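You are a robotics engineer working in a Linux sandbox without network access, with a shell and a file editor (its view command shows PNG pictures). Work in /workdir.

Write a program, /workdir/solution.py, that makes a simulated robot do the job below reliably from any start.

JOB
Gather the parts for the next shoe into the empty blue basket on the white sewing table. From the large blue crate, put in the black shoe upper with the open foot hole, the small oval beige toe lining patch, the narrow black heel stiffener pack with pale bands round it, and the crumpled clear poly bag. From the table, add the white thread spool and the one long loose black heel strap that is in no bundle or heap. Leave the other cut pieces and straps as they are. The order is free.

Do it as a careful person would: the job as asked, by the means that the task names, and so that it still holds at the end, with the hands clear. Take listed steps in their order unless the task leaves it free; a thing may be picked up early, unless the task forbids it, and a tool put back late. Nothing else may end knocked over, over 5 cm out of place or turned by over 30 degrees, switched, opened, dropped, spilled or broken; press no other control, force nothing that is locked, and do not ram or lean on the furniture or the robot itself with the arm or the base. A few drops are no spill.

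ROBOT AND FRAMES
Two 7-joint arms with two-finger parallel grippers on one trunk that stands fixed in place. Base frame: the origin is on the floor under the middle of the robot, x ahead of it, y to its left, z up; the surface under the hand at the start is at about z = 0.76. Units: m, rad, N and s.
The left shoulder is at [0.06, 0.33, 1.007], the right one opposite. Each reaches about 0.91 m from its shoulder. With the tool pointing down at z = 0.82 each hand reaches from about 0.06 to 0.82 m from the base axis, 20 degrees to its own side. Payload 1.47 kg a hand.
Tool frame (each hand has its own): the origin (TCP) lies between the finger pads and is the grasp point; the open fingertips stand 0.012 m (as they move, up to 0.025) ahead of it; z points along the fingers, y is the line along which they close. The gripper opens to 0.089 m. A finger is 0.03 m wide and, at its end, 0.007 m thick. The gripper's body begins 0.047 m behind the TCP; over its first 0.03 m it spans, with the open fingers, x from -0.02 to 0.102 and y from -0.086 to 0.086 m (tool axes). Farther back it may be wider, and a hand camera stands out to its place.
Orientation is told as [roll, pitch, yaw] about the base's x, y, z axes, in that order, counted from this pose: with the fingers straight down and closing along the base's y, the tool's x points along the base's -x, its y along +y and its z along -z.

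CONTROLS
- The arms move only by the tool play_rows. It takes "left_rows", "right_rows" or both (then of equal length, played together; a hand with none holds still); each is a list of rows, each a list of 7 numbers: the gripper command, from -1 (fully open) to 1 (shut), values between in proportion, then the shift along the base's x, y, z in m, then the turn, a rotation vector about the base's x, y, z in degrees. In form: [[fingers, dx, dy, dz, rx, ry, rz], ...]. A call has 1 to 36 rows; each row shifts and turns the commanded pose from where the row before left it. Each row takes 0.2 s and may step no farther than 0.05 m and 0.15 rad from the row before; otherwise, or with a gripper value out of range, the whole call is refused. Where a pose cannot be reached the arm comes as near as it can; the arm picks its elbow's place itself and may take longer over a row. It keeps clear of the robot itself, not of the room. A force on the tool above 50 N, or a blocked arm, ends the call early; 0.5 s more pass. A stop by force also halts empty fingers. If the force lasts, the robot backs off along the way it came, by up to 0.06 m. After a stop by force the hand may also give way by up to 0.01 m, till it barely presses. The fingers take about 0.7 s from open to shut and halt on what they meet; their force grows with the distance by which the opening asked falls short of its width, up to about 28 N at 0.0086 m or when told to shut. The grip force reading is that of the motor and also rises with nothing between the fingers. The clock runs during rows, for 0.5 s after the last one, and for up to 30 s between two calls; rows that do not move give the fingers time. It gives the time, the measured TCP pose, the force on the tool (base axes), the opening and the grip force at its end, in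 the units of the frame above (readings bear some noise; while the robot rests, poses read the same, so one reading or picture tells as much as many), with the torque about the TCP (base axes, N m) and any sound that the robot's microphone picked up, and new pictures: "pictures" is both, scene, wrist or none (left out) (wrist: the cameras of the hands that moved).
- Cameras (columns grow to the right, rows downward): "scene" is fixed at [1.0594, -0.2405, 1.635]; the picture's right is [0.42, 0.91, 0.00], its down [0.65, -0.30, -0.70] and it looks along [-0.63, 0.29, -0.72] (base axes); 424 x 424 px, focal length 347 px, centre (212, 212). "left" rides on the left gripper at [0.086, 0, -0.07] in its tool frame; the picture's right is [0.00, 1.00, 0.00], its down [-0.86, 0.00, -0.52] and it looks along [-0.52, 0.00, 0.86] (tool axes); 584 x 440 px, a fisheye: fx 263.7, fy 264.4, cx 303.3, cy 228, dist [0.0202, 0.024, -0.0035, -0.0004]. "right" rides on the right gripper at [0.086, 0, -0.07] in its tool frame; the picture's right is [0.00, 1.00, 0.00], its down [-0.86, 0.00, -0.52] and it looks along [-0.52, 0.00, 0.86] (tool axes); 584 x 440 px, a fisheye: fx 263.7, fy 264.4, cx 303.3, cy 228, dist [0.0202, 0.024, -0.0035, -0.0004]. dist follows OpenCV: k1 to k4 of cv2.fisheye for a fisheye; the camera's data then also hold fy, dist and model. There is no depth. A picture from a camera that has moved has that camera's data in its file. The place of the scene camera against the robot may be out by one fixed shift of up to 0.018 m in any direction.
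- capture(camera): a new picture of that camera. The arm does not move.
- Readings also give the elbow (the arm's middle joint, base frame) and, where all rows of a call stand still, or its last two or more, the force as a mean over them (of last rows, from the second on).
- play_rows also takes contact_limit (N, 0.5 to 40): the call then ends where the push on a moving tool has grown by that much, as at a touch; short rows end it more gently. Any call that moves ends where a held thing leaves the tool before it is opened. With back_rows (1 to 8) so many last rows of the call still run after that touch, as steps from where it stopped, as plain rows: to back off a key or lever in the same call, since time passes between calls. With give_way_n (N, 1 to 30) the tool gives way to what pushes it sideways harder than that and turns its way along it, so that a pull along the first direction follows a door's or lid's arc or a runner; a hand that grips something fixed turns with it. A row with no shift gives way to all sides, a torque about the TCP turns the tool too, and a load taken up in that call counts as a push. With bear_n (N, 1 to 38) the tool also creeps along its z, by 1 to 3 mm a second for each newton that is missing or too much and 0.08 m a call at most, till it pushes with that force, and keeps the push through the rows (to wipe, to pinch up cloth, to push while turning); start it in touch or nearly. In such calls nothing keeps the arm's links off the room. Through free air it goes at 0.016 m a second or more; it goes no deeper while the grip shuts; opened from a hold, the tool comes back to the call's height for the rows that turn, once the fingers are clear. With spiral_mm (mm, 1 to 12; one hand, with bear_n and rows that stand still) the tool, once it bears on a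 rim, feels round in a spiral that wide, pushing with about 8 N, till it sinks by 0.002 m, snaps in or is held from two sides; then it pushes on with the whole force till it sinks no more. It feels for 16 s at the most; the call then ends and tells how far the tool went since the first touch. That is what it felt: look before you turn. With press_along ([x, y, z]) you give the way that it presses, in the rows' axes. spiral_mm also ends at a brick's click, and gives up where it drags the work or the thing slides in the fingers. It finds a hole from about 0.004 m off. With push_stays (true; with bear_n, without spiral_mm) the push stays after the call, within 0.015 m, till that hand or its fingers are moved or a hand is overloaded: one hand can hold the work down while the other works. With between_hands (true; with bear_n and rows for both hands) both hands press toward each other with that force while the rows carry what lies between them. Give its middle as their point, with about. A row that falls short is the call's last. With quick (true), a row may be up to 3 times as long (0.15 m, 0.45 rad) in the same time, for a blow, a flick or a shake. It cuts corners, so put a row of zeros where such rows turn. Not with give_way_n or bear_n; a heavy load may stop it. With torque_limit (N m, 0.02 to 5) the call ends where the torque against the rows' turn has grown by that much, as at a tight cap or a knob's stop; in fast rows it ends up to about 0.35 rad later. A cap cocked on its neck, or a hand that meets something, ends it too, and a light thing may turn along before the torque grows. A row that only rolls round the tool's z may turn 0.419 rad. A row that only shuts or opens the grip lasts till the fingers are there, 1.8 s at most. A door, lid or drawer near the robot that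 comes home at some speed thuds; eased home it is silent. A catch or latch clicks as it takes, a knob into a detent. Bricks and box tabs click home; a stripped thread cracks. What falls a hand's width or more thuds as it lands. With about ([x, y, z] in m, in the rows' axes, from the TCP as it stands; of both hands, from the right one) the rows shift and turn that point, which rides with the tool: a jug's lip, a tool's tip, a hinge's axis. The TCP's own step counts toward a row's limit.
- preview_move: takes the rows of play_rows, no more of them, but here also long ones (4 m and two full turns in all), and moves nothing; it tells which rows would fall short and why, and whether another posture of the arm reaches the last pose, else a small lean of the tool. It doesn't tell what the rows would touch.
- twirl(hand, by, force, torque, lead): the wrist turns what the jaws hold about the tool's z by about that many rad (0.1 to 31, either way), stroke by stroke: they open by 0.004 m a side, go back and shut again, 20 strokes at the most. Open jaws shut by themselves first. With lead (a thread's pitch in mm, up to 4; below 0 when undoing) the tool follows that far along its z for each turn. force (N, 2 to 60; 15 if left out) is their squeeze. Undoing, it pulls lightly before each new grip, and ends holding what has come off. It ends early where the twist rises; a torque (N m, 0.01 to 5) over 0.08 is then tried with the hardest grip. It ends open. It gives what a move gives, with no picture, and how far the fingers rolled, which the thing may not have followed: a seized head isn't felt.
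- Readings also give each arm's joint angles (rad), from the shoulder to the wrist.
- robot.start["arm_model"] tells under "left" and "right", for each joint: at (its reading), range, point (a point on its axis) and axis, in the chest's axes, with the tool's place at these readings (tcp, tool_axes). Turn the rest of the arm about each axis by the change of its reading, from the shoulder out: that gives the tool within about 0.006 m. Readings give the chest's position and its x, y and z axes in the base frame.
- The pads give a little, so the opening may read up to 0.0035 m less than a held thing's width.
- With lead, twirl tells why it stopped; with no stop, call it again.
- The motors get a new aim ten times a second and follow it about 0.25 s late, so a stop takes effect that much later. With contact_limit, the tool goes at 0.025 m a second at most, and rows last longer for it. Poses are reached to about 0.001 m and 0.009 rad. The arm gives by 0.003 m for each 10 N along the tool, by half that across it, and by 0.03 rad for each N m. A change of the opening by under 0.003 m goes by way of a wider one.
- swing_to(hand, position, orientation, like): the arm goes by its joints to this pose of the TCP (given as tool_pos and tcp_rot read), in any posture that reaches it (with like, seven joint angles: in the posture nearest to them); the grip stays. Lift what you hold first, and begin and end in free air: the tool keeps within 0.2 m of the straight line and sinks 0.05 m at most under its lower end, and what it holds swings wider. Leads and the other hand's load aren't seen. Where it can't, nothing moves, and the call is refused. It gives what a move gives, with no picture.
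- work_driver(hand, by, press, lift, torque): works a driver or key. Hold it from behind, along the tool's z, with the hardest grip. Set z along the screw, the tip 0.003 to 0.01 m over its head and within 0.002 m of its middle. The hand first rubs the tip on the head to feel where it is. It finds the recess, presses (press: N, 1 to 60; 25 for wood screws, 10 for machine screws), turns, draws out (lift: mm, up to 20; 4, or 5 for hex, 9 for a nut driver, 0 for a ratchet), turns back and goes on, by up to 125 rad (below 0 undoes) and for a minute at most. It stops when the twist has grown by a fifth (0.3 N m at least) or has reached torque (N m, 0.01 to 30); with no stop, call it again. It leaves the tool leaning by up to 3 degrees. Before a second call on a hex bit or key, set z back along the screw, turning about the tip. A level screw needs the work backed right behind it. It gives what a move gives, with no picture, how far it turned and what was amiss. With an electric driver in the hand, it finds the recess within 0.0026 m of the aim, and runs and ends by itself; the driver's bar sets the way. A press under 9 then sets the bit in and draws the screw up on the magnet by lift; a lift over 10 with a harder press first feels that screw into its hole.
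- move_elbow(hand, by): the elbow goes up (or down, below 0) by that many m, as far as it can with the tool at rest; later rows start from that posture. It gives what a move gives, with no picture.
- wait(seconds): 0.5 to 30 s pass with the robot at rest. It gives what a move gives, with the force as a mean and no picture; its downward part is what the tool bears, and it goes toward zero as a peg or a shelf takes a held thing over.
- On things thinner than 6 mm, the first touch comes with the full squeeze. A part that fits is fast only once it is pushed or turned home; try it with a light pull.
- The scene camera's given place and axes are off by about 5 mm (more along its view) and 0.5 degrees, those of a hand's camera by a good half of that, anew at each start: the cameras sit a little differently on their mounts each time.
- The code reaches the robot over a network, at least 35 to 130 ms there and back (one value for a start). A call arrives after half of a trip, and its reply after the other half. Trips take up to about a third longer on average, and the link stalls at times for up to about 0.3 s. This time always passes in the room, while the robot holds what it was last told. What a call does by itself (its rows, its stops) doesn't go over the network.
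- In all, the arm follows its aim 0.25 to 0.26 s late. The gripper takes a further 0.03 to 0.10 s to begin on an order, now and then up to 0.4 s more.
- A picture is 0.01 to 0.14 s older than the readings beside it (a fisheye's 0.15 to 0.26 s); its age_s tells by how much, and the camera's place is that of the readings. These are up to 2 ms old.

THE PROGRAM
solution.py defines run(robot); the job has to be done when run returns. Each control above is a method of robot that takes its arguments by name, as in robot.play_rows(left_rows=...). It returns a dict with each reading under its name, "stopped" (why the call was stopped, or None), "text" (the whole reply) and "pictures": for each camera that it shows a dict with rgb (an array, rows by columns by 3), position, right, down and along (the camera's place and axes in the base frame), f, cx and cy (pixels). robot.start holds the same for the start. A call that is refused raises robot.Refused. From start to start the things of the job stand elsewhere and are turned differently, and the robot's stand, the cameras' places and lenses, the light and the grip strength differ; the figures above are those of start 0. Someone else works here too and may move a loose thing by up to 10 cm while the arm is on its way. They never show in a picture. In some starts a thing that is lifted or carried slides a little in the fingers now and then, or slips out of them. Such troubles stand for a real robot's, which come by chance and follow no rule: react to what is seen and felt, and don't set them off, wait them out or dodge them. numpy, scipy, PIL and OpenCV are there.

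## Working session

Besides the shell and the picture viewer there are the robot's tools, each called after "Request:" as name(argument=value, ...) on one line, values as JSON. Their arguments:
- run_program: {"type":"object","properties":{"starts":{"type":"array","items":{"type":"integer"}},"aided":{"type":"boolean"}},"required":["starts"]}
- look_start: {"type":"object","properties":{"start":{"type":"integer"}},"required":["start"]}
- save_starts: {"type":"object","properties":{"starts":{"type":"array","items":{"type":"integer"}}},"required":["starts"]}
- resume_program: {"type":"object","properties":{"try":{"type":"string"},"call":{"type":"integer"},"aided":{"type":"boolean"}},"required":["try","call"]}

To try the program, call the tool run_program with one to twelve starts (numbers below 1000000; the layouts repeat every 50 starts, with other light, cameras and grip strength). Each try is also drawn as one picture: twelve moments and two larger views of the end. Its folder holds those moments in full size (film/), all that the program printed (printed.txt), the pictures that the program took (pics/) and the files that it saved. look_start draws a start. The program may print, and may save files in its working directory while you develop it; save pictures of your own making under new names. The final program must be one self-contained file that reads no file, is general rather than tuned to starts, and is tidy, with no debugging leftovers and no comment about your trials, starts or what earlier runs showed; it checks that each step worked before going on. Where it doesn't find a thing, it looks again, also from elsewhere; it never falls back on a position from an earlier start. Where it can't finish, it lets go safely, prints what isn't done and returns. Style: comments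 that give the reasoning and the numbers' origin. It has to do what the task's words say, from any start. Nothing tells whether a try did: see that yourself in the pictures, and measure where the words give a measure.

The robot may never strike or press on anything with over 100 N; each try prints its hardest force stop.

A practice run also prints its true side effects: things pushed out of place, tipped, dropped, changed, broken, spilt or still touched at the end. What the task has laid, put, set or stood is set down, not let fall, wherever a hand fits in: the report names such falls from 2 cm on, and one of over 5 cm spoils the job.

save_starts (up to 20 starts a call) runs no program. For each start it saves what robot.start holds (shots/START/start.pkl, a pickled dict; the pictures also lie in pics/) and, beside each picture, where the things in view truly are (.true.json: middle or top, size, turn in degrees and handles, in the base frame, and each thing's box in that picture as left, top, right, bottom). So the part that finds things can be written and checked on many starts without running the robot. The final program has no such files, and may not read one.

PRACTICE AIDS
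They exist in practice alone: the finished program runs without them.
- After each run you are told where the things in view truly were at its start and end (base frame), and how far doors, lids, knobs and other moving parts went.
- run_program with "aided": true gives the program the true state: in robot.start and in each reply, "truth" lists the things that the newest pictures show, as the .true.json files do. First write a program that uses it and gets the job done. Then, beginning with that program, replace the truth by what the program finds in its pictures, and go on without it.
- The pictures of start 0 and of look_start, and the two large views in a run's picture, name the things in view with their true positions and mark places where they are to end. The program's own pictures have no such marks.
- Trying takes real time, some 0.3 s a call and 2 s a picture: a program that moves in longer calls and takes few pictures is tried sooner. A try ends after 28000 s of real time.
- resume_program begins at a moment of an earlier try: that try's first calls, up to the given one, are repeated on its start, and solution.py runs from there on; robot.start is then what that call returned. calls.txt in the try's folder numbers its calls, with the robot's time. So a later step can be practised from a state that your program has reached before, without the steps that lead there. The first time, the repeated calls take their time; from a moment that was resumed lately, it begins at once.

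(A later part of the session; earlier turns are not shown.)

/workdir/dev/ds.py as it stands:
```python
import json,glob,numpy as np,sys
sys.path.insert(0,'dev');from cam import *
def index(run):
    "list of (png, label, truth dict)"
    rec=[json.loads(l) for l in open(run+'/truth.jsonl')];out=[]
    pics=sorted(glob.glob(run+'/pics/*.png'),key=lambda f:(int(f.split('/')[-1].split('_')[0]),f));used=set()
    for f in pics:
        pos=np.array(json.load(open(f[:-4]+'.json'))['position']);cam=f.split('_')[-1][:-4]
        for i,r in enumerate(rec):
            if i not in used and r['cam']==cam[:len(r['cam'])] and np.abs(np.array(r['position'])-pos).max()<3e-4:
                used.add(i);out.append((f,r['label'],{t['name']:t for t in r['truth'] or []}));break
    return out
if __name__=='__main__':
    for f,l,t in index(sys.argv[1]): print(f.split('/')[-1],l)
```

```bash
cd /workdir && cat src/d1_pictures.py src/d2_furniture.py src/d3_finders.py
```

```text
# ---------------------------------------------------------------------------------- pictures

class Picture:
    """One picture of a hand's fisheye camera."""

    def __init__(self, data):
        self.rgb = np.array(data["rgb"], np.float32)
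        self.position = np.array(data["position"], float)
        self.axes = np.array([data["right"], data["down"], data["along"]], float)
        self.focal = np.array([data["f"], data["fy"]])
        self.middle = np.array([data["cx"], data["cy"]])
        self.dist = data["dist"]
        self.white = np.percentile(self.rgb, 97)  # the gripper's white body is in every picture

    def colours(self, points):
        """What the picture shows at these points of the room."""
        x, y, z = np.moveaxis((points - self.position) @ self.axes.T, -1, 0)
        aside = np.hypot(x, y) + 1e-9
        angle = np.arctan2(aside, z).clip(0, 1.4)
        radius = angle * np.polyval([*self.dist[::-1], 1], angle ** 2)
        pixels = np.float32(np.stack([x, y], -1) * (radius / aside)[..., None] * self.focal + self.middle)
        return cv2.remap(self.rgb, pixels, None, cv2.INTER_LINEAR, borderValue=(np.nan,) * 3)

    def passing(self, xy, z, other_z):
        """Where the lines of sight through these points at the height z pass another height."""
        return self.position[:2] + (xy - self.position[:2]) * (self.position[2] - other_z) / (self.position[2] - z)


class Camera:
    """A hand's camera sits some millimetres off its given place; where it shows the open fingers tells how."""

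    # Corners of one finger's outline as the camera's (right, down, along), with the mount true.
    FINGER = np.array([(454, 544, 1053), (460, 441, 1223), (447, 208, 1067), (518, 192, 1056), (532, 389, 730)]) / 1e4
    # Half the outline of the whole open hand, with a margin, in focal lengths from the centre.
    HAND = np.array([(0, 0.59), (0.4, 0.59), (0.32, 0.35), (0.37, 0.14), (0.45, 0.14), (0.64, 0.42), (1.2, 0.7), (0, 1)])
    OFFSETS = np.stack(np.meshgrid(*[steps(0.009, 0.001)] * 3), -1).reshape(-1, 3)

    def __init__(self):
        self.votes = np.zeros(len(self.OFFSETS))  # summed over all pictures: only the fingers stay in place

    def picture(self, data):
        """The picture with its true place; pixels that don't show the room are NaN."""
        picture = Picture(data)
        start, end = self.FINGER[:-1], self.FINGER[1:]
        edge = np.linspace(start, end, 8)[1:-1]
        normal = np.cross(end, start)
        normal *= 0.0006 / np.linalg.norm(normal, axis=-1, keepdims=True)
        for mirror in ((1, 1, 1), (-1, 1, 1)):
            inner, outer = (picture.colours(picture.position + (points.reshape(-1, 3) * mirror - self.OFFSETS[:, None])
                                            @ picture.axes).mean(-1) for points in (edge - normal, edge + normal))
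            self.votes += np.log((outer + 8) / (inner + 8)).clip(0, 0.8).mean(-1)
        picture.position += self.OFFSETS[self.votes.argmax()] @ picture.axes
        pixels = np.moveaxis(np.indices(picture.rgb.shape[:2])[::-1], 0, -1)
        hidden = np.uint8(np.linalg.norm((pixels - picture.middle) / picture.focal, axis=-1) > 1.13)  # black corners
        for side in (1, -1):
            cv2.fillPoly(hidden, [np.int32(self.HAND * (side, 1) * picture.focal + picture.middle)], 1)
        picture.rgb[hidden > 0] = np.nan
        return picture


def ramp(value, low, high):
    return np.clip((value - low) / (high - low), 0, 1)


def typical(values):
    values = values[np.isfinite(values)]
    return np.median(values) if values.size else np.nan


class TopView:
    """A picture redrawn as seen from straight above, true to scale for things at the height z.

    Colours are judged by ratios, which hold under any brightness and any slight cast; the 30
    in their denominators calms dark pixels. keep, if given, tells which places are to be shown.
    """

    def __init__(self, picture, centre, reach, z, cell=0.002, keep=None):
        self.z, self.cell = z, cell
        self.xy = centre + np.stack(np.meshgrid(steps(reach, cell), steps(reach, cell), indexing="ij"), -1)
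        rgb = picture.colours(with_z(self.xy, z))
        if keep:
            rgb[~keep(self.xy)] = np.nan
        self.r, self.g, self.b = r, g, b = np.moveaxis(rgb, -1, 0)
        self.light = (r + g + b) / 3
        self.shown = np.isfinite(self.light)
        self.warmth = (r - b) / (r + b + 30)  # beige 0.2, grey and black 0, the blue plastic -0.5
        self.redness = (r - g) / (r + g + 30)
        self.blueness = ramp(-self.warmth, 0.12, 0.32)
        self.blue = self.blueness > 0.5
        self.red = r > 1.8 * np.maximum(g, b) + 20

    def blur(self, image, size):
        """Smooth over the shown cells only."""
        known = np.isfinite(image)
        total, weight = (cv2.GaussianBlur(np.float32(layer), (0, 0), size / self.cell)
                         for layer in (np.where(known, image, 0), known))
        return np.where(known, total / np.maximum(weight, 1e-6), np.nan)

    def disc(self, diameter):
        return cv2.getStructuringElement(cv2.MORPH_ELLIPSE, (2 * round(diameter / 2 / self.cell) + 1,) * 2)

    def shape(self, mask, operation, size):
        """Open, close or widen a mask with a disc of this diameter."""
        return cv2.morphologyEx(np.uint8(mask), operation, self.disc(size)) > 0

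    def blobs(self, mask, least, most):
        """The mask's pieces with an area in this range, largest first: (its mask, the box round it)."""
        _, labels, stats, _ = cv2.connectedComponentsWithStats(np.uint8(mask))
        areas = stats[1:, cv2.CC_STAT_AREA] * self.cell ** 2
        for index in np.argsort(-areas):
            if least <= areas[index] <= most:
                piece = labels == index + 1
                yield piece, box_round(self.xy[piece], self.cell, self.z)

    def bordered(self, piece, mask, distance):
        """The share of the piece's surroundings, at about this distance, that is in the mask."""
        piece, mask = (np.pad(image, round(distance / self.cell) + 1) for image in (piece, mask))
        ring = self.shape(piece, cv2.MORPH_DILATE, 2 * distance) & ~self.shape(piece, cv2.MORPH_DILATE, distance)
        return mask[ring].mean()

    def match(self, image, points, measure, angles, stride):
        """Where a pattern of points scores best in an image of this view: (centre, angle, score).

        points is rows by samples by (u, v). measure gets the image's values there, one array
        for each row with the samples as its last axis, and gives a score for each sample.
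        """
        def score(values):
            return np.nan_to_num(measure(*values)).mean(-1)

        def misfit(pose):
            cells = (placed(points, pose[:2], pose[2] / lever) - self.xy[0, 0]) / self.cell
            return -score(ndimage.map_coordinates(image, np.moveaxis(cells, -1, 0), order=1, cval=np.nan))

        lever = np.linalg.norm(points, axis=-1).max()
        margin, skip = int(lever / self.cell) + 1, round(stride / self.cell)
        windows = np.lib.stride_tricks.sliding_window_view(np.float32(image), (2 * margin + 1,) * 2)[::skip, ::skip]
        guesses = []
        for angle in angles:
            cells = np.round(placed(points, 0, angle) / self.cell).astype(int) + margin
            scores = score([windows[..., row[:, 0], row[:, 1]] for row in cells])
            best = np.array(np.unravel_index(scores.argmax(), scores.shape)) * skip + margin
            guesses.append((scores.max(), np.r_[self.xy[tuple(best)], angle * lever]))
        fits = [optimize.minimize(misfit, pose, method="Nelder-Mead", options={
            "initial_simplex": np.vstack([pose, pose + stride / 2 * np.eye(3)]), "xatol": 2e-4, "fatol": 1e-3})
            for _, pose in sorted(guesses, key=lambda guess: -guess[0])[:4]]
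        best = min(fits, key=lambda fit: fit.fun)
        return best.x[:2], best.x[2] / lever, -best.fun


def box_round(points, cell, z):
    """The box round these level points, along their longest spread."""
    axes = np.linalg.eigh(np.cov(points.T))[1][:, ::-1]
    own = points @ axes
    centre = axes @ (own.min(0) + own.max(0)) / 2
    return Seen(centre, np.arctan2(axes[1, 0], axes[0, 0]), *(np.ptp(own, axis=0) + cell), z, z)


# ---------------------------------------------------------------------- finding the furniture

def rim_pattern(half, radius):
    """Points 0.006 inside and 0.006 outside a rounded rectangle."""
    straight = np.subtract(half, radius)
    points = [(straight * (t, s), (0, s)) for s in (-1, 1) for t in np.linspace(-1, 1, 11)]
    points += [(straight * (s, t), (s, 0)) for s in (-1, 1) for t in np.linspace(-1, 1, 9)]
    points += [(straight * np.sign(n), n) for n in heading(np.arange(22.5, 360, 45) * DEG)]
    core, normal = (np.array(column) for column in zip(*points))
    return np.array([core + (radius + offset) * normal for offset in (-0.006, 0.006)])


def find_rim(picture, pattern, z, near, reach, angles):
    """(centre, angle, score) of a blue rim. The score is about 0.75 if all of it is in view."""
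    def edge(inner, outer):
        return (inner - outer).clip(0)

    def search(pattern, near, reach, angles):
        view = TopView(picture, near, reach + np.linalg.norm(pattern, axis=-1).max() + 0.01, z, 0.003)
        mesh_holes = view.shape(view.blue, cv2.MORPH_CLOSE, 0.018) & ~view.blue
        return view.match(view.blur(np.where(mesh_holes, 1, view.blueness), 0.004), pattern, edge, angles, 0.009)

    centre, angle, score = search(pattern, near, reach, angles)
    # Seen from the side, the wall under the nearer rim stands out beyond it; fit again without that.
    inner, outer = placed(pattern, centre, angle)
    slant = ((picture.position[:2] - outer) * (outer - inner) / 0.012).sum(-1) / (picture.position[2] - z)
    return *search(pattern[:, slant < 0.3], centre, 0.025, angle + steps(4, 2) * DEG)[:2], score


def find_basket(picture, near, reach, angles=np.arange(0, 180, 4) * DEG):
    # The rim is a roll 0.018 thick; its outline lies at half that height.
    centre, angle, score = find_rim(picture, rim_pattern(BASKET_RIM, 0.047), BASKET_RIM_Z - 0.009, near, reach, angles)
    return Basket(centre, angle), score


def find_crate(picture, near):
    half = np.divide(CRATE_SIZE, 2)
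    centre, angle, score = find_rim(picture, rim_pattern(half, 0.045), CRATE_RIM_Z, near, 0.25, steps(12, 2) * DEG)
    return Crate(placed(-half, centre, angle), angle), score


def find_red(picture, crate):
    """Points under the rim of the red basket."""
    view = TopView(picture, crate.to_base(np.divide(CRATE_SIZE, 2)), 0.45, RED_TOP_Z, 0.004)
    return view.xy[view.shape(view.red, cv2.MORPH_OPEN, 0.016) & (crate.inside(view.xy) > 0)]


# -------------------------------------------------------------------------- finding the parts
# Each finder gets a picture and the place and reach of the search, and gives a Seen or None.

def ground_view(picture, room, near, reach, ground, height):
    """A top view of things of this height on the table or the crate's floor, the basket left out."""
    z = ground + height

    def keep(xy):
        inside = room.crate.inside(xy)
        kept = (inside < -0.035) & ~room.crate.by_machine(xy) if ground == TABLE_Z else inside > CRATE_WALL - 0.01
        for level, half in ((BASKET_RIM_Z, BASKET_RIM), (BASKET_FLOOR_Z, BASKET_FLOOR)):
            kept &= room.basket.outside(picture.passing(xy, z, level), half) > 0.004
        return kept

    return TopView(picture, near, reach, z, keep=keep)


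def table_tones(view):
    """Masks of what is as pale as the table, even in shadow, and of what is black."""
    plain = view.shown & ~view.blue
    table = np.percentile(view.light[plain], 75) if plain.any() else np.nan
    pale = plain & (view.light > 0.35 * table)
    tinge = np.abs(view.warmth - typical(view.warmth[pale]))
    return pale & (tinge < 0.1), plain & (view.light < 0.3 * table) & (tinge < 0.15)


def whiter_than_table(view, size):
    """From 0 to 1, for things up to this size. The table is greenish: the spool is 0.02 redder
    than it, the brush's handle 0.01, and the straps' linings, which don't count, 0.09."""
    burnt = np.max([view.r, view.g, view.b], 0) > 249  # an overexposed place has no tint
    known = table_tones(view)[0] & ~burnt
    redder = view.blur(np.where(known, view.redness, np.nan), 0.002) - typical(view.redness[known])
    redder[view.shape(~burnt & ~(np.abs(redder) < 0.04), cv2.MORPH_DILATE, 0.004)] = np.nan
    redder -= view.blur(redder.clip(None, 0.006), size)  # light from the blue plastic tints it unevenly
    white = np.float32(np.nan_to_num(ramp(redder, 0.005, 0.014)))
    return np.where(burnt, cv2.morphologyEx(white, cv2.MORPH_CLOSE, view.disc(0.04)), white)


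def find_spool(picture, room, near, reach):
    view = ground_view(picture, room, near, reach, TABLE_Z, 0.025)
    broad = cv2.morphologyEx(whiter_than_table(view, 0.04), cv2.MORPH_OPEN, view.disc(0.026))
    circles = np.multiply.outer([0.007, 0.017, 0.034], heading(np.arange(0, 360, 15) * DEG))
    centre, _, score = view.match(view.blur(broad, 0.003), circles,
                                  lambda core, edge, table: (core + edge) / 2 - table, [0], 0.004)
    DEBUG["spool"] = score
    if score < 0.45:
        return None
    return Seen(centre, 0.0, 0.041, 0.041, TABLE_Z, TABLE_Z + 0.052)


def find_strap(picture, room, near, reach):
    view = ground_view(picture, room, near, reach, TABLE_Z, 0.001)
    pale, black = table_tones(view)
    # The strap is at most 0.02 wide and has bare table on both sides; bundles and heaps don't,
    # and their straps have pink linings.
    bare = view.shape(pale, cv2.MORPH_OPEN, 0.01)
    wide = view.shape(view.shape(black, cv2.MORPH_OPEN, 0.028), cv2.MORPH_DILATE, 0.01)
    pink = view.redness - typical(view.redness[pale]) > 0.05
    pieces = [(view.bordered(piece, bare, 0.012), view.xy[piece], box)
              for piece, box in view.blobs(black & ~wide, 0.0006, 0.004)
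              if 0.07 < box.length < 0.19 and view.bordered(piece, pink, 0.004) < 0.05]
    alone, points, box = max(pieces, key=lambda piece: piece[0], default=(0, None, None))
    DEBUG["strap"] = alone
    if alone < 0.65:
        return None
    # Where one end is out of sight, the rest of the strap's 0.161 lies there.
    ends = box.to_base([(-box.length / 2 - 0.008, 0), (box.length / 2 + 0.008, 0)])
    free = [int(bare.flat[np.linalg.norm(view.xy - end, axis=-1).argmin()]) for end in ends]
    centre = box.to_base(((free[0] - free[1]) * max(0.161 - box.length, 0) / 2, 0))
    # It may lie in a curve, so the grip goes by the stretch nearest to its middle.
    distance = np.linalg.norm(points - centre, axis=-1)
    stretch = box_round(points[distance < distance.min() + 0.04], view.cell, TABLE_Z)
    along = heading(stretch.angle)
    centre = stretch.centre + along * ((centre - stretch.centre) @ along)
    return Seen(centre, stretch.angle, 0.161, 0.02, TABLE_Z, TABLE_Z + 0.003)


def beige_in(view):
    return (view.warmth - typical(view.warmth[~view.blue & ~view.red]) > 0.11) & ~view.red & (view.light > 50)


def find_patch(picture, room, near, reach):
    pack = find_pack(picture, room, near, reach)
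    for ground in (CRATE_FLOOR_Z, TABLE_Z):
        for bed in ([pack] if pack and pack.base == ground else []) + [None]:
            z = bed.top if bed else ground
            view = ground_view(picture, room, near, reach, ground, z - ground)
            for piece, box in view.blobs(view.shape(beige_in(view), cv2.MORPH_OPEN, 0.01), 0.004, 0.008):
                # An oval fills 0.8 of its box; the other cut pieces and the brush have other shapes.
                fill = piece.sum() * view.cell ** 2 / (box.length * box.width)
                DEBUG.setdefault("patch", []).append((z, box.length, box.width, fill))
                fits = 0.085 < box.length < 0.128 and 0.055 < box.width < 0.078 and fill > 0.75
                if fits and (bed is None or bed.covers(box.centre)):
                    return Seen(box.centre, box.angle, box.length, box.width, z, z + 0.003, bed)
    return None


def black_block(picture, room, near, reach, height):
    """The box round a black thing of the pack's or the upper's size that lies on the table."""
    view = ground_view(picture, room, near, reach, TABLE_Z, height)
    pale, black = table_tones(view)
    for piece, box in view.blobs(view.shape(black, cv2.MORPH_OPEN, 0.04), 0.009, 0.022):
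        if 0.16 < box.length < 0.24 and view.bordered(piece, pale, 0.016) > 0.5:
            return box
    return None


def find_pack(picture, room, near, reach):
    # Two pale bands run along its top, 0.034 apart; those of the boards under it run singly.
    bands = np.array([[(u, v) for u in steps(0.09, 0.01)] for v in (-0.017, 0.017)])
    for ground in (CRATE_FLOOR_Z, TABLE_Z):
        view = ground_view(picture, room, near, reach, ground, 0.06)
        tone = np.float32(np.log(np.nan_to_num(view.blur(view.light, 0.001)) + 8))
        around = cv2.morphologyEx(tone, cv2.MORPH_OPEN, view.disc(0.014))
        on_black = (np.exp(around) < 0.45 * picture.white) & (np.abs(view.warmth) < 0.1)
        ridge = ramp(tone - around, 0.04, 0.24) * view.shape(on_black, cv2.MORPH_ERODE, 0.008)
        ridge[view.shape(view.shape(beige_in(view), cv2.MORPH_OPEN, 0.04), cv2.MORPH_DILATE, 0.008)] = 0.4  # may hide them
        if ridge.any():
            centre, angle, score = view.match(ridge, bands, np.minimum, np.arange(0, 180, 3) * DEG, 0.004)
            DEBUG.setdefault("pack", []).append(score)
            if score > 0.45:
                return Seen(centre, angle, 0.19, 0.066, ground, ground + 0.06)
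    box = black_block(picture, room, near, reach, 0.04)  # on its side it shows no bands
    return box and Seen(box.centre, box.angle, 0.19, 0.066, TABLE_Z, TABLE_Z + 0.06)


def find_upper(picture, room, near, reach):
    # The foot hole is an egg of 0.113 x 0.053, blunt toward the toe and darker than its edge.
    around = np.arange(0, 360, 15) * DEG
    egg = np.array([heading(around) * (0.0565 + grow, 0.0265 + grow) for grow in (-0.004, 0.004)])
    egg[..., 1] *= 1 + 0.2 * np.cos(around)
    for ground in (CRATE_FLOOR_Z, TABLE_Z):
        view = ground_view(picture, room, near, reach, ground, 0.024)
        black = (view.light < 0.45 * picture.white) & ~view.blue & ~view.shape(view.red, cv2.MORPH_DILATE, 0.01)
        tone = view.blur(np.log(np.where(black, view.light, np.nan) + 8), 0.0015)
        if black.any():
            hole, angle, score = view.match(tone, egg, lambda inner, outer: ramp(outer - inner, 0, 0.35),
                                            np.arange(0, 360, 8) * DEG, 0.006)
            DEBUG.setdefault("upper", []).append(score)
            if score > 0.78:
                return Seen(hole + 0.0315 * heading(angle), angle, 0.21, 0.095, ground, ground + 0.032)
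    return None


def find_bag(picture, room, near, reach):
    view = ground_view(picture, room, near, reach, CRATE_FLOOR_Z, 0.02)
    plain = ~view.blue & ~view.red & ~beige_in(view)
    black = plain & (view.light < 2.1 * typical(view.light[plain]))  # the bag is 3.5 times as light
    for piece, box in view.blobs(view.shape(plain & view.shown & ~black, cv2.MORPH_OPEN, 0.02), 0.002, 0.022):
        DEBUG.setdefault("bag", []).append((piece.sum() * 4e-6, box.length, box.width, view.bordered(piece, black, 0.012)))
        if box.length < 0.19 and view.bordered(piece, black, 0.012) > 0.4:
            return Seen(box.centre, box.angle, box.length, box.width, CRATE_FLOOR_Z, CRATE_FLOOR_Z + 0.053)
    view = ground_view(picture, room, near, reach, TABLE_Z, 0.02)
    for piece, box in view.blobs(view.shape(whiter_than_table(view, 0.12) > 0.3, cv2.MORPH_OPEN, 0.04), 0.005, 0.022):
        if box.length < 0.19 and view.bordered(piece, table_tones(view)[0], 0.016) > 0.6:
            return Seen(box.centre, box.angle, box.length, box.width, TABLE_Z, TABLE_Z + 0.053)
    return None


def basket_contents(picture, basket):
    """The areas of black, beige and pale things that show inside the basket."""
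    z = BASKET_FLOOR_Z + 0.025
    view = TopView(picture, basket.centre, 0.26, z,
                   keep=lambda xy: basket.outside(picture.passing(xy, z, BASKET_RIM_Z), BASKET_MOUTH) < 0)
    plain = view.shown & (view.warmth > -0.25)
    beige = plain & (view.warmth > 0.1)
    black = plain & ~beige & (view.light < 0.33 * picture.white)
    # The table shows pale through the holes of the mesh, which are under 0.012 wide.
    masks = {"black": (black, 0.004), "beige": (beige, 0.012), "pale": (plain & ~beige & ~black, 0.016)}
    return {tone: view.shape(mask, cv2.MORPH_OPEN, size).sum() * view.cell ** 2 for tone, (mask, size) in masks.items()}
```

```bash
cd /workdir && cat dev/spy.py dev/drop.py dev/env.py dev/fp.py dev/ls2.py dev/mont.py; ls dev runs
```

```text
# ======== temporary logging (truth, when given, is only written to the log)
import json,time
np.set_printoptions(precision=4,suppress=True,linewidth=200)
LOG=open('log.txt','w');TR=open('truth.jsonl','w');TRUTH={};LABEL=['start'];DEBUG={}
def log(*a): print(*a,file=LOG,flush=True)
class Spy:
    def __init__(s,r): s.r=r;s.start=r.start;s.Refused=r.Refused;s.n=0;s.note(r.start)
    def note(s,o):
        for t in o.get('truth',[]): TRUTH[t['name']]=t
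        for k,p in (o.get('pictures') or {}).items():
            print(json.dumps(dict(cam=k,label=LABEL[0],position=list(map(float,p['position'])),truth=o.get('truth'))),file=TR,flush=True)
    def __getattr__(s,n):
        def f(**k):
            s.n+=1
            try: o=getattr(s.r,n)(**k)
            except s.Refused as e: log('REFUSED',n,e);raise
            s.note(o)
            h='left' if 'left_rows' in k or k.get('hand')=='left' else 'right'
            if 'time' in o:
                log(s.n,'%.1f'%o['time'],n[:4],h[0],len(k.get(h+'_rows',[])),{a:b for a,b in k.items() if a in('contact_limit','bear_n','pictures')} or '',np.array(o[h+'_tool_pos']),np.degrees(o[h+'_tcp_rot']).round(),'F',o[h+'_force'],'gap',o[h+'_finger_gap'],o[h+'_grip_force'],'q',np.round(o[h+'_joint angles'],1),(o['stopped'] or '')[:90])
            return o
        return f
def short(t): return t and {k:v for k,v in t.items() if k in('centre','yaw','tilt','top_z')}
def spy_part(part):
    f=part.find
    def g(*a):
        DEBUG.clear();r=f(*a);log('   FIND',part.name,r and (r.centre,round(r.angle/DEG),round(r.length,3),round(r.width,3),r.base,bool(r.bed)),{k:np.round(v,3).tolist() for k,v in DEBUG.items()},'true',short(TRUTH.get(part.name)));return r
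    part.find=g
for p_ in PARTS: spy_part(p_)
def spy(name,label,after=None):
    f=getattr(Job,name)
    def g(self,*a):
        old=LABEL[0];LABEL[0]=label(*a);log('==',name,LABEL[0])
        try: return f(self,*a)
        finally:
            LABEL[0]=old
            if after: after(self)
    setattr(Job,name,g)
def lb(self): log('   BASKET',self.basket.centre,round(self.basket.angle/DEG,1),{k:round(float(DEBUG[k]),2) for k in('basket','watch') if k in DEBUG},'true',short(TRUTH.get('blue basket')),self.contents and {k:round(float(v),4) for k,v in self.contents.items()});DEBUG.clear()
spy('search',lambda p:'search '+p.name);spy('approach',lambda p:'close '+p.name);spy('look_in_basket',lambda:'check',lb);spy('watch_basket',lambda:'watch',lb)
spy('survey',lambda:'survey',lambda self:log('   CRATE',self.crate.corner,self.crate.angle/DEG,DEBUG,short(TRUTH.get(PACK.name))));spy('left_outside',lambda:'sweep');spy('recover',lambda p:'recover '+p.name)
run_=run
def run(robot):
    t=time.time();run_(Spy(robot));print('wall %.0f'%(time.time()-t))


# ======== temporary: lets each part go once somewhere on its way
put_=Job.put;DROPPED=set();RNG=[None]
def put(self,part,seen):
    if RNG[0] is None: RNG[0]=np.random.default_rng(int(self.robot.start['pictures']['left']['rgb'].sum())%100000)
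    if part.name in DROPPED or not any(k in part.name for k in DROP): return put_(self,part,seen)
    DROPPED.add(part.name);arm=self.worker;play=arm.play;f=RNG[0].uniform(0.3,0.85)
    def cut(rows,**o):
        arm.play=play;n=int(len(rows)*f);play(rows[:n]);log('   DROP',part.name,round(f,2),arm.p);arm.grip(0.088);arm.grip(0.088,rows=3);arm.grip(0);raise Setback('dropped on purpose')
    arm.play=cut;return put_(self,part,seen)
Job.put=put
DROP=['spool','pack']
import sys,glob,time,json,pickle
sys.path.insert(0,'dev')
from data import *
import cam
for f in ['a_head','b_arm','c_room']+sorted(x[4:-3] for x in glob.glob('src/d*.py'))+['e_parts','f_plan','g_job']:
    exec(compile(open(f'src/{f}.py').read(),f,'exec'))
CAMS={}
def pic(p,calib=True):
    key=(p.split('/pics')[0],p.split('_')[-1]);d=cam.load(p)
    if key not in CAMS:
        CAMS[key]=c=Camera()
        for q in sorted(glob.glob(key[0]+'/pics/*'+key[1]))[:3]: c.picture(cam.load(q))
    P=CAMS[key].picture(d)
    if not calib: P.position=d['position']
    return P
def wrap(a,per=180): return (a+per/2)%per-per/2
def show(v,g=0.8): return cam.gam(np.nan_to_num(np.stack([v.r,v.g,v.b],-1)).clip(0,255),g)
DEBUG={}
def true_seen(part,TRUTH):
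    t=TRUTH[part.name];c=np.array(t['centre'])
    if 'corners' in t:
        P=np.array(t['corners']);(cx,cy),(a,b),ang=cv2.minAreaRect((P[:,:2]*1000).astype(np.float32))
        if a<b: a,b,ang=b,a,ang+90
        base=min((CRATE_FLOOR_Z,0.719,TABLE_Z),key=lambda z:abs(z-P[:,2].min()))
        if part is PATCH: a,b=113,67
        if part is UPPER:
            m=[(P[0]+P[1])/2,(P[2]+P[3])/2,(P[1]+P[2])/2,(P[0]+P[3])/2]
            d=max((m[0]-m[1],m[2]-m[3]),key=np.linalg.norm)[:2];mid=P.mean(0)[:2]
            if d@(mid-c[:2])<0:d=-d
            return Seen(mid,np.arctan2(d[1],d[0]),0.21,0.095,base,t['top_z'])
        return Seen(c[:2] if part in(UPPER,STRAP) else np.array([cx,cy])/1000,ang*DEG,a/1000,b/1000,base,t['top_z'])
    s=t['size'];return Seen(c[:2],(t['yaw']+90)*DEG,s[1],s[0],*t['foot_top_z'])
class Rm:
    def __init__(s,b,c): s.basket,s.crate=b,c
def with_state(A):
    "adds accumulated truth and room"
    out=[];run=None
    for p,l,t in A:
        r=p.split('/pics')[0]
        if r!=run:
            run=r;T={}
            for q,_,u in A:
                if q.startswith(r+'/'):
                    for k,v in u.items(): T.setdefault(k,v)
            off=np.array(T[PACK.name]['centre'][:2])-[0.679,0.247]
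        T={**T,**t};b=T['blue basket']
        out.append((p,l,T,Rm(Basket(b['centre'][:2],b['yaw']*DEG),Crate(off+(0.41,0.168),0.)),set(t)))
    return out
FIND={SPOOL.name:find_spool,STRAP.name:find_strap,PATCH.name:find_patch,UPPER.name:find_upper,PACK.name:find_pack,BAG.name:find_bag}
"scores of every finder in pictures where its part is already in the basket (false) or not (true)"
exec(open('dev/env.py').read())
import collections
np.set_printoptions(precision=3,suppress=True,linewidth=200)
keys=sys.argv[1].split(',');pats=sys.argv[2:] or ['runs/018_*','runs/013_*']
A=with_state(sum((all_pics(p) for p in pats),[]))
for part in [p for p in PARTS if any(k in p.name for k in keys)]:
    res=collections.defaultdict(list);last=None
    for p,l,T,room,now in A:
        if 'scene' in p or not(l.startswith('search') or l=='sweep'): continue
        if l==last and l!='sweep': continue
        last=l
        P=pic(p);c=np.array(T[part.name]['centre'][:2]);inside=room.basket.outside(c,BASKET_RIM)<0
        DEBUG.clear();f=part.find(P,room,P.position[:2]-(0.08,0),0.42)
        d={k:np.array(v).round(3).tolist() for k,v in DEBUG.items()}
        if inside:
            res['gone'].append(d)
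            if f: print('FALSE',part.name,p,l,f.centre-room.crate.corner,d)
        elif f:
            e=np.linalg.norm(f.centre-true_seen(part,T).centre)
            res['there'].append(d)
            if e>0.015: print('OFF',part.name,p,l,round(e,3),d)
        else: res['missed'].append((p[9:].replace('/pics',''),l[7:14]))
    k=[x for x in('spool','strap','patch','upper','pack','bag') if x in part.name][0]
    for w in('gone','there'):
        v=[d.get(k) for d in res[w] if k in d]
        if k in('upper','pack'): v=[max(x) for x in v]
        if k in('patch','bag'): v=np.array(sum(v,[]));print(k,w,len(res[w]),v.min(0) if len(v) else '',v.max(0) if len(v) else '')
        else: print(k,w,np.sort(v))
    print(k,'missed',res['missed'])
import sys
sys.path.insert(0,'dev')
from data import *
for p,l,t in all_pics(sys.argv[1]):
    if len(sys.argv)<3 or sys.argv[2] in l: print(p,l)
import sys,cv2,numpy as np,glob
# usage: mont.py out cols scale gamma files...
out,cols,sc,gm=sys.argv[1],int(sys.argv[2]),float(sys.argv[3]),float(sys.argv[4])
ims=[]
for f in sys.argv[5:]:
    im=cv2.imread(f); im=(255*(im/255.)**gm).astype(np.uint8)
    im=cv2.resize(im,None,fx=sc,fy=sc,interpolation=cv2.INTER_CUBIC if sc>1 else cv2.INTER_AREA)
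    cv2.putText(im,'/'.join(f.split('/')[-3:]).replace('/pics','').replace('.png',''),(3,14),0,0.5,(0,255,255),1); ims.append(im)
H=max(i.shape[0] for i in ims);W=max(i.shape[1] for i in ims)
ims=[np.pad(i,((0,H-i.shape[0]),(0,W-i.shape[1]),(0,0))) for i in ims]
while len(ims)%cols: ims.append(np.zeros_like(ims[0]))
cv2.imwrite(out,np.vstack([np.hstack(ims[r:r+cols]) for r in range(0,len(ims),cols)]))
dev:
aid0.py
base.py
cam.py
data.py
drop.py
ds.py
env.py
exp1.py
exp2.py
fp.py
jumps.py
kin.py
ls.py
ls2.py
mont.py
plan_test.py
slides.py
smoke.py
sp.py
sp2.py
sp3.py
sp4.py
spy.py
st.py
t1.py
t2.py
t3.py
t4.py
t5.py
t6.py
t7.py
t8.py
tb.py
tb2.py
tc.py
tf.py
truth.py
ts.py

runs:
003_start0
004_start0
005_start0
006_start0
007_start104
007_start113
007_start122
007_start155
007_start158
007_start162
007_start52
007_start53
007_start60
007_start65
007_start71
007_start78
008_start0
008_start15
008_start22
008_start3
009_start1
009_start15
009_start2
009_start22
009_start4
009_start5
009_start6
009_start7
010_start2
010_start7
011_start10
011_start18
011_start21
011_start3
011_start59
011_start63
011_start77
011_start8
012_start18
012_start21
012_start25
012_start7
013_start102
013_start109
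013_start125
013_start14
013_start53
013_start60
013_start68
013_start81
014_start53
015_start53
016_start53
017_start100
017_start51
017_start54
017_start55
018_start100
018_start51
018_start54
018_start55
019_start56
019_start57
019_start58
019_start61
019_start62
019_start64
019_start66
019_start67
```

```bash
cd /workdir && ls runs/019_start58; grep -n "==\|FIND\|DROP\|REFUSED" runs/019_start58/log.txt | cut -c1-230 | sed -n 20,80p
```

```text
calls.txt
film
film.png
index.pkl
log.txt
pics
printed.txt
solution.py
truth.jsonl
72:== watch_basket watch
80:== look_in_basket check
84:== approach close toe lining patch
85:== search search toe lining patch
88:   FIND toe lining patch (array([0.6487, 0.3442]), 180, np.float64(0.12), np.float64(0.07), 0.7190000000000001, True) {'pack': [0.581], 'patch': [[0.719, 0.12, 0.07, 0.841]]} true {'centre': [0.648, 0.344, 0.719], 'top_z': 0.71
91:   FIND toe lining patch (array([0.6467, 0.3442]), -180, np.float64(0.118), np.float64(0.07), 0.7190000000000001, True) {'pack': [0.589], 'patch': [[0.719, 0.118, 0.07, 0.852]]} true {'centre': [0.648, 0.344, 0.719], 'top_z': 0
97:== watch_basket watch
105:== look_in_basket check
109:== approach close shoe upper
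110:== search search shoe upper
113:   FIND shoe upper (array([0.5355, 0.5708]), 78, 0.21, 0.095, 0.659, False) {'upper': [0.976]} true {'centre': [0.536, 0.554, 0.674], 'top_z': 0.691}
116:   FIND shoe upper (array([0.5397, 0.5708]), 74, 0.21, 0.095, 0.659, False) {'upper': [0.818]} true {'centre': [0.536, 0.554, 0.674], 'top_z': 0.691}
122:== watch_basket watch
130:== look_in_basket check
134:== approach close black heel stiffener pack
135:== search search black heel stiffener pack
138:   FIND black heel stiffener pack (array([0.6737, 0.3492]), 0, 0.19, 0.066, 0.659, False) {'pack': [0.939]} true {'centre': [0.679, 0.347, 0.689], 'yaw': -90.0, 'tilt': 0}
141:   FIND black heel stiffener pack (array([0.6889, 0.346 ]), 1, 0.19, 0.066, 0.659, False) {'pack': [0.947]} true {'centre': [0.679, 0.347, 0.689], 'yaw': -90.0, 'tilt': 0}
150:   DROP black heel stiffener pack 0.41 [0.6522 0.341  0.949 ]
154:== recover recover black heel stiffener pack
157:== look_in_basket check
161:== approach close black heel stiffener pack
162:== search search black heel stiffener pack
165:   FIND black heel stiffener pack (array([0.6463, 0.3424]), 2, 0.19, 0.066, 0.659, False) {'pack': [0.926]} true {'centre': [0.644, 0.342, 0.689], 'yaw': -90.0, 'tilt': 0}
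168:   FIND black heel stiffener pack (array([0.6461, 0.3417]), 1, 0.19, 0.066, 0.659, False) {'pack': [1.0]} true {'centre': [0.644, 0.342, 0.689], 'yaw': -90.0, 'tilt': 0}
174:== recover recover black heel stiffener pack
177:== look_in_basket check
181:== approach close black heel stiffener pack
182:== search search black heel stiffener pack
185:   FIND black heel stiffener pack (array([0.6519, 0.3441]), 1, 0.19, 0.066, 0.659, False) {'pack': [0.934]} true {'centre': [0.644, 0.342, 0.689], 'yaw': -90.0, 'tilt': 0}
188:   FIND black heel stiffener pack (array([0.646 , 0.3415]), 2, 0.19, 0.066, 0.659, False) {'pack': [0.949]} true {'centre': [0.644, 0.342, 0.689], 'yaw': -90.0, 'tilt': 0}
194:== recover recover black heel stiffener pack
197:== look_in_basket check
201:== approach close black heel stiffener pack
202:== search search black heel stiffener pack
205:   FIND black heel stiffener pack (array([0.6556, 0.3441]), 1, 0.19, 0.066, 0.659, False) {'pack': [0.933]} true {'centre': [0.644, 0.343, 0.689], 'yaw': -90.0, 'tilt': 0}
208:   FIND black heel stiffener pack (array([0.6459, 0.3421]), 2, 0.19, 0.066, 0.659, False) {'pack': [0.95]} true {'centre': [0.644, 0.343, 0.689], 'yaw': -90.0, 'tilt': 0}
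214:== recover recover black heel stiffener pack
217:== look_in_basket check
221:== approach close empty poly bag
222:== search search empty poly bag
225:   FIND empty poly bag (array([0.7541, 0.45  ]), 179, np.float64(0.108), np.float64(0.088), 0.659, False) {'bag': [[0.008, 0.108, 0.088, 0.768]]} true {'centre': [0.772, 0.448, 0.677], 'top_z': 0.713}
228:   FIND empty poly bag (array([0.768 , 0.4501]), -171, np.float64(0.161), np.float64(0.103), 0.659, False) {'bag': [[0.012, 0.161, 0.103, 0.995]]} true {'centre': [0.772, 0.448, 0.677], 'top_z': 0.713}
234:== watch_basket watch
242:== look_in_basket check
246:== left_outside sweep
251:   FIND white thread spool None {'spool': 0.003} true {'centre': [0.471, 0.108, 0.79], 'yaw': 155.0, 'tilt': 0}
252:   FIND white thread spool None {'spool': 0.0} true {'centre': [0.471, 0.108, 0.79], 'yaw': 155.0, 'tilt': 0}
253:   FIND long loose heel strap None {'strap': 0} true {'centre': [0.333, 0.043, 0.766], 'top_z': 0.773}
254:   FIND long loose heel strap None {'strap': 0} true {'centre': [0.333, 0.043, 0.766], 'top_z': 0.773}
255:   FIND toe lining patch None {'pack': [0.985], 'patch': [[0.76, 0.136, 0.067, 0.681]]} true {'centre': [0.351, 0.034, 0.771], 'top_z': 0.78}
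256:   FIND toe lining patch None {'pack': [0.941]} true {'centre': [0.351, 0.034, 0.771], 'top_z': 0.78}
257:   FIND shoe upper None {'upper': [0.521, 0.367]} true {'centre': [0.375, 0.045, 0.779], 'top_z': 0.795}
258:   FIND shoe upper None {'upper': [0.58, 0.292]} true {'centre': [0.375, 0.045, 0.779], 'top_z': 0.795}
259:   FIND black heel stiffener pack (array([0.6459, 0.376 ]), 1, 0.19, 0.066, 0.659, False) {'pack': [0.985]} true {'centre': [0.644, 0.343, 0.689], 'yaw': -90.0, 'tilt': 0}
260:   FIND empty poly bag None {} true {'centre': [0.294, 0.064, 0.806], 'top_z': 0.852}
261:   FIND empty poly bag None {} true {'centre': [0.294, 0.064, 0.806], 'top_z': 0.852}
262:== approach close black heel stiffener pack
263:== search search black heel stiffener pack
265:   FIND black heel stiffener pack (array([0.6391, 0.3432]), 1, 0.19, 0.066, 0.659, False) {'pack': [0.93]} true {'centre': [0.644, 0.343, 0.689], 'yaw': -90.0, 'tilt': 0}
268:   FIND black heel stiffener pack (array([0.6546, 0.3421]), 1, 0.19, 0.066, 0.659, False) {'pack': [0.931]} true {'centre': [0.644, 0.343, 0.689], 'yaw': -90.0, 'tilt': 0}
```

```bash
cd /workdir && cat dev/kin.py; cat dev/smoke.py; cat dev/data.py
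```

```text
class Kin:
    def __init__(s,start,hand):
        m=start['arm_model'][hand]; o=np.array(start['chest position'])
        s.at=np.array(m['at']);s.lo,s.hi=np.array(m['range']).T
        s.pt=np.array(m['point'])+o;s.ax=np.array(m['axis']);s.ax/=np.linalg.norm(s.ax,axis=1)[:,None]
        s.tcp=np.array(m['tcp'])+o;s.Rt=np.array(m['tool_axes']).T
        s.K=[np.cross(np.eye(3),a) for a in s.ax]
        s.sg=-1 if hand=='left' else 1
    def fk(s,q):
        R=np.eye(3);t=np.zeros(3);P=[];A=[]
        for i in range(7):
            P.append(R@s.pt[i]+t);A.append(R@s.ax[i])
            a=q[i]-s.at[i];K=s.K[i];Ri=np.eye(3)+np.sin(a)*K+(1-np.cos(a))*K@K
            t=t+R@(s.pt[i]-Ri@s.pt[i]);R=R@Ri
        return R@s.tcp+t,R@s.Rt,np.array(P),np.array(A)
    def ik(s,p,R,q0,pref=None,it=60):
        q=np.array(q0,float)
        for k in range(it):
            t,Rq,P,A=s.fk(q)
            e=np.r_[p-t,0.3*Rot.from_matrix(R@Rq.T).as_rotvec()]
            J=np.vstack([np.cross(A,t-P).T,0.3*A.T])
            Ji=J.T@np.linalg.inv(J@J.T+1e-4*np.eye(6))
            dq=Ji@e
            if pref is not None and k<it-15:
                g=np.zeros(7);g[2]=0.3*(pref-q[2]);g[4]=-0.05*q[4]
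                dq+=g-Ji@(J@g)
            q=np.clip(q+dq*min(1,0.3/(np.abs(dq).max()+1e-9)),s.lo,s.hi)
        return q,np.linalg.norm(e)
    def natural(s,p,R,swivel=0.):
        az=np.arctan2(p[1]-s.pt[0][1],p[0]-s.pt[0][0])
        best=None
        for q7 in (-2.2,0,2.2):
            q,e=s.ik(np.array(p),R,[s.sg*az,0.3,swivel,1.9,0,1.0,q7],swivel)
            m=min((q-s.lo).min(),(s.hi-q).min())
            sc=e*100-min(m,0.3)
            if best is None or sc<best[0]: best=(sc,q,e)
        return best[1],best[2]
"replays pictures of an earlier run to a fake robot: catches plain errors only"
import sys,os,pickle,runpy,glob
sys.path.insert(0,'/workdir/dev')
import numpy as np,cam
from data import all_pics
from scipy.spatial.transform import Rotation as R
run=sys.argv[1] if len(sys.argv)>1 else 'runs/013_start102';k=int(run.split('start')[1])%50
A=[(os.path.abspath(p),l) for p,l,t in all_pics(run) if 'scene' not in p];D={p:cam.load(p) for p,l in A}
class Fake:
    class Refused(Exception): pass
    def __init__(s):
        s.start=pickle.load(open(f'shots/{k}/start.pkl','rb'));s.r={a:b for a,b in s.start.items() if a!='pictures'};s.r.update(stopped=None,text='')
    def pic(s,h):
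        ax=R.from_euler('xyz',s.r[h+'_tcp_rot']).as_matrix()@np.diag([-1,1,-1]);c=s.r[h+'_tool_pos']+ax@(0.086,0,-0.07);lab=G['LABEL'][0] if 'LABEL' in G else ''
        p=min(A,key=lambda a:np.linalg.norm(D[a[0]]['position']-c)+(0 if a[1].startswith(lab) else 0.1))[0];return {h:dict(D[p],dist=np.array(D[p]['dist']))}
    def play_rows(s,left_rows=None,right_rows=None,pictures=None,**o):
        for h,rows in (('left',left_rows),('right',right_rows)):
            for r in rows or []:
                assert np.linalg.norm(r[1:4])<=0.05 and np.linalg.norm(r[4:])<=8.59 and abs(r[0])<=1 and len(rows)<=36,r
                s.r[h+'_tool_pos']=np.add(s.r[h+'_tool_pos'],r[1:4]);s.r[h+'_tcp_rot']=(R.from_rotvec(r[4:],degrees=True)*R.from_euler('xyz',s.r[h+'_tcp_rot'])).as_euler('xyz');s.r[h+'_finger_gap']=max(0.03,(1-r[0])*0.0445);hh=h
        return dict(s.r,pictures=s.pic(hh) if pictures else {})
    def swing_to(s,hand,position,orientation,like):
        s.r[hand+'_tool_pos']=np.array(position);s.r[hand+'_tcp_rot']=orientation;return dict(s.r)
f=Fake();os.makedirs('/tmp/smoke',exist_ok=True);os.chdir('/tmp/smoke');G={'__name__':'sol'};exec(compile(open('/workdir/solution.py').read(),'solution.py','exec'),G);G['run'](f)
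import sys,glob,pickle,os
sys.path.insert(0,'dev')
from ds import index
from cam import load
def all_pics(pattern='runs/013_*'):
    out=[]
    for r in sorted(glob.glob(pattern)):
        f=r+'/index.pkl'
        if not os.path.exists(f): pickle.dump(index(r),open(f,'wb'))
        out+=pickle.load(open(f,'rb'))
    return out
```

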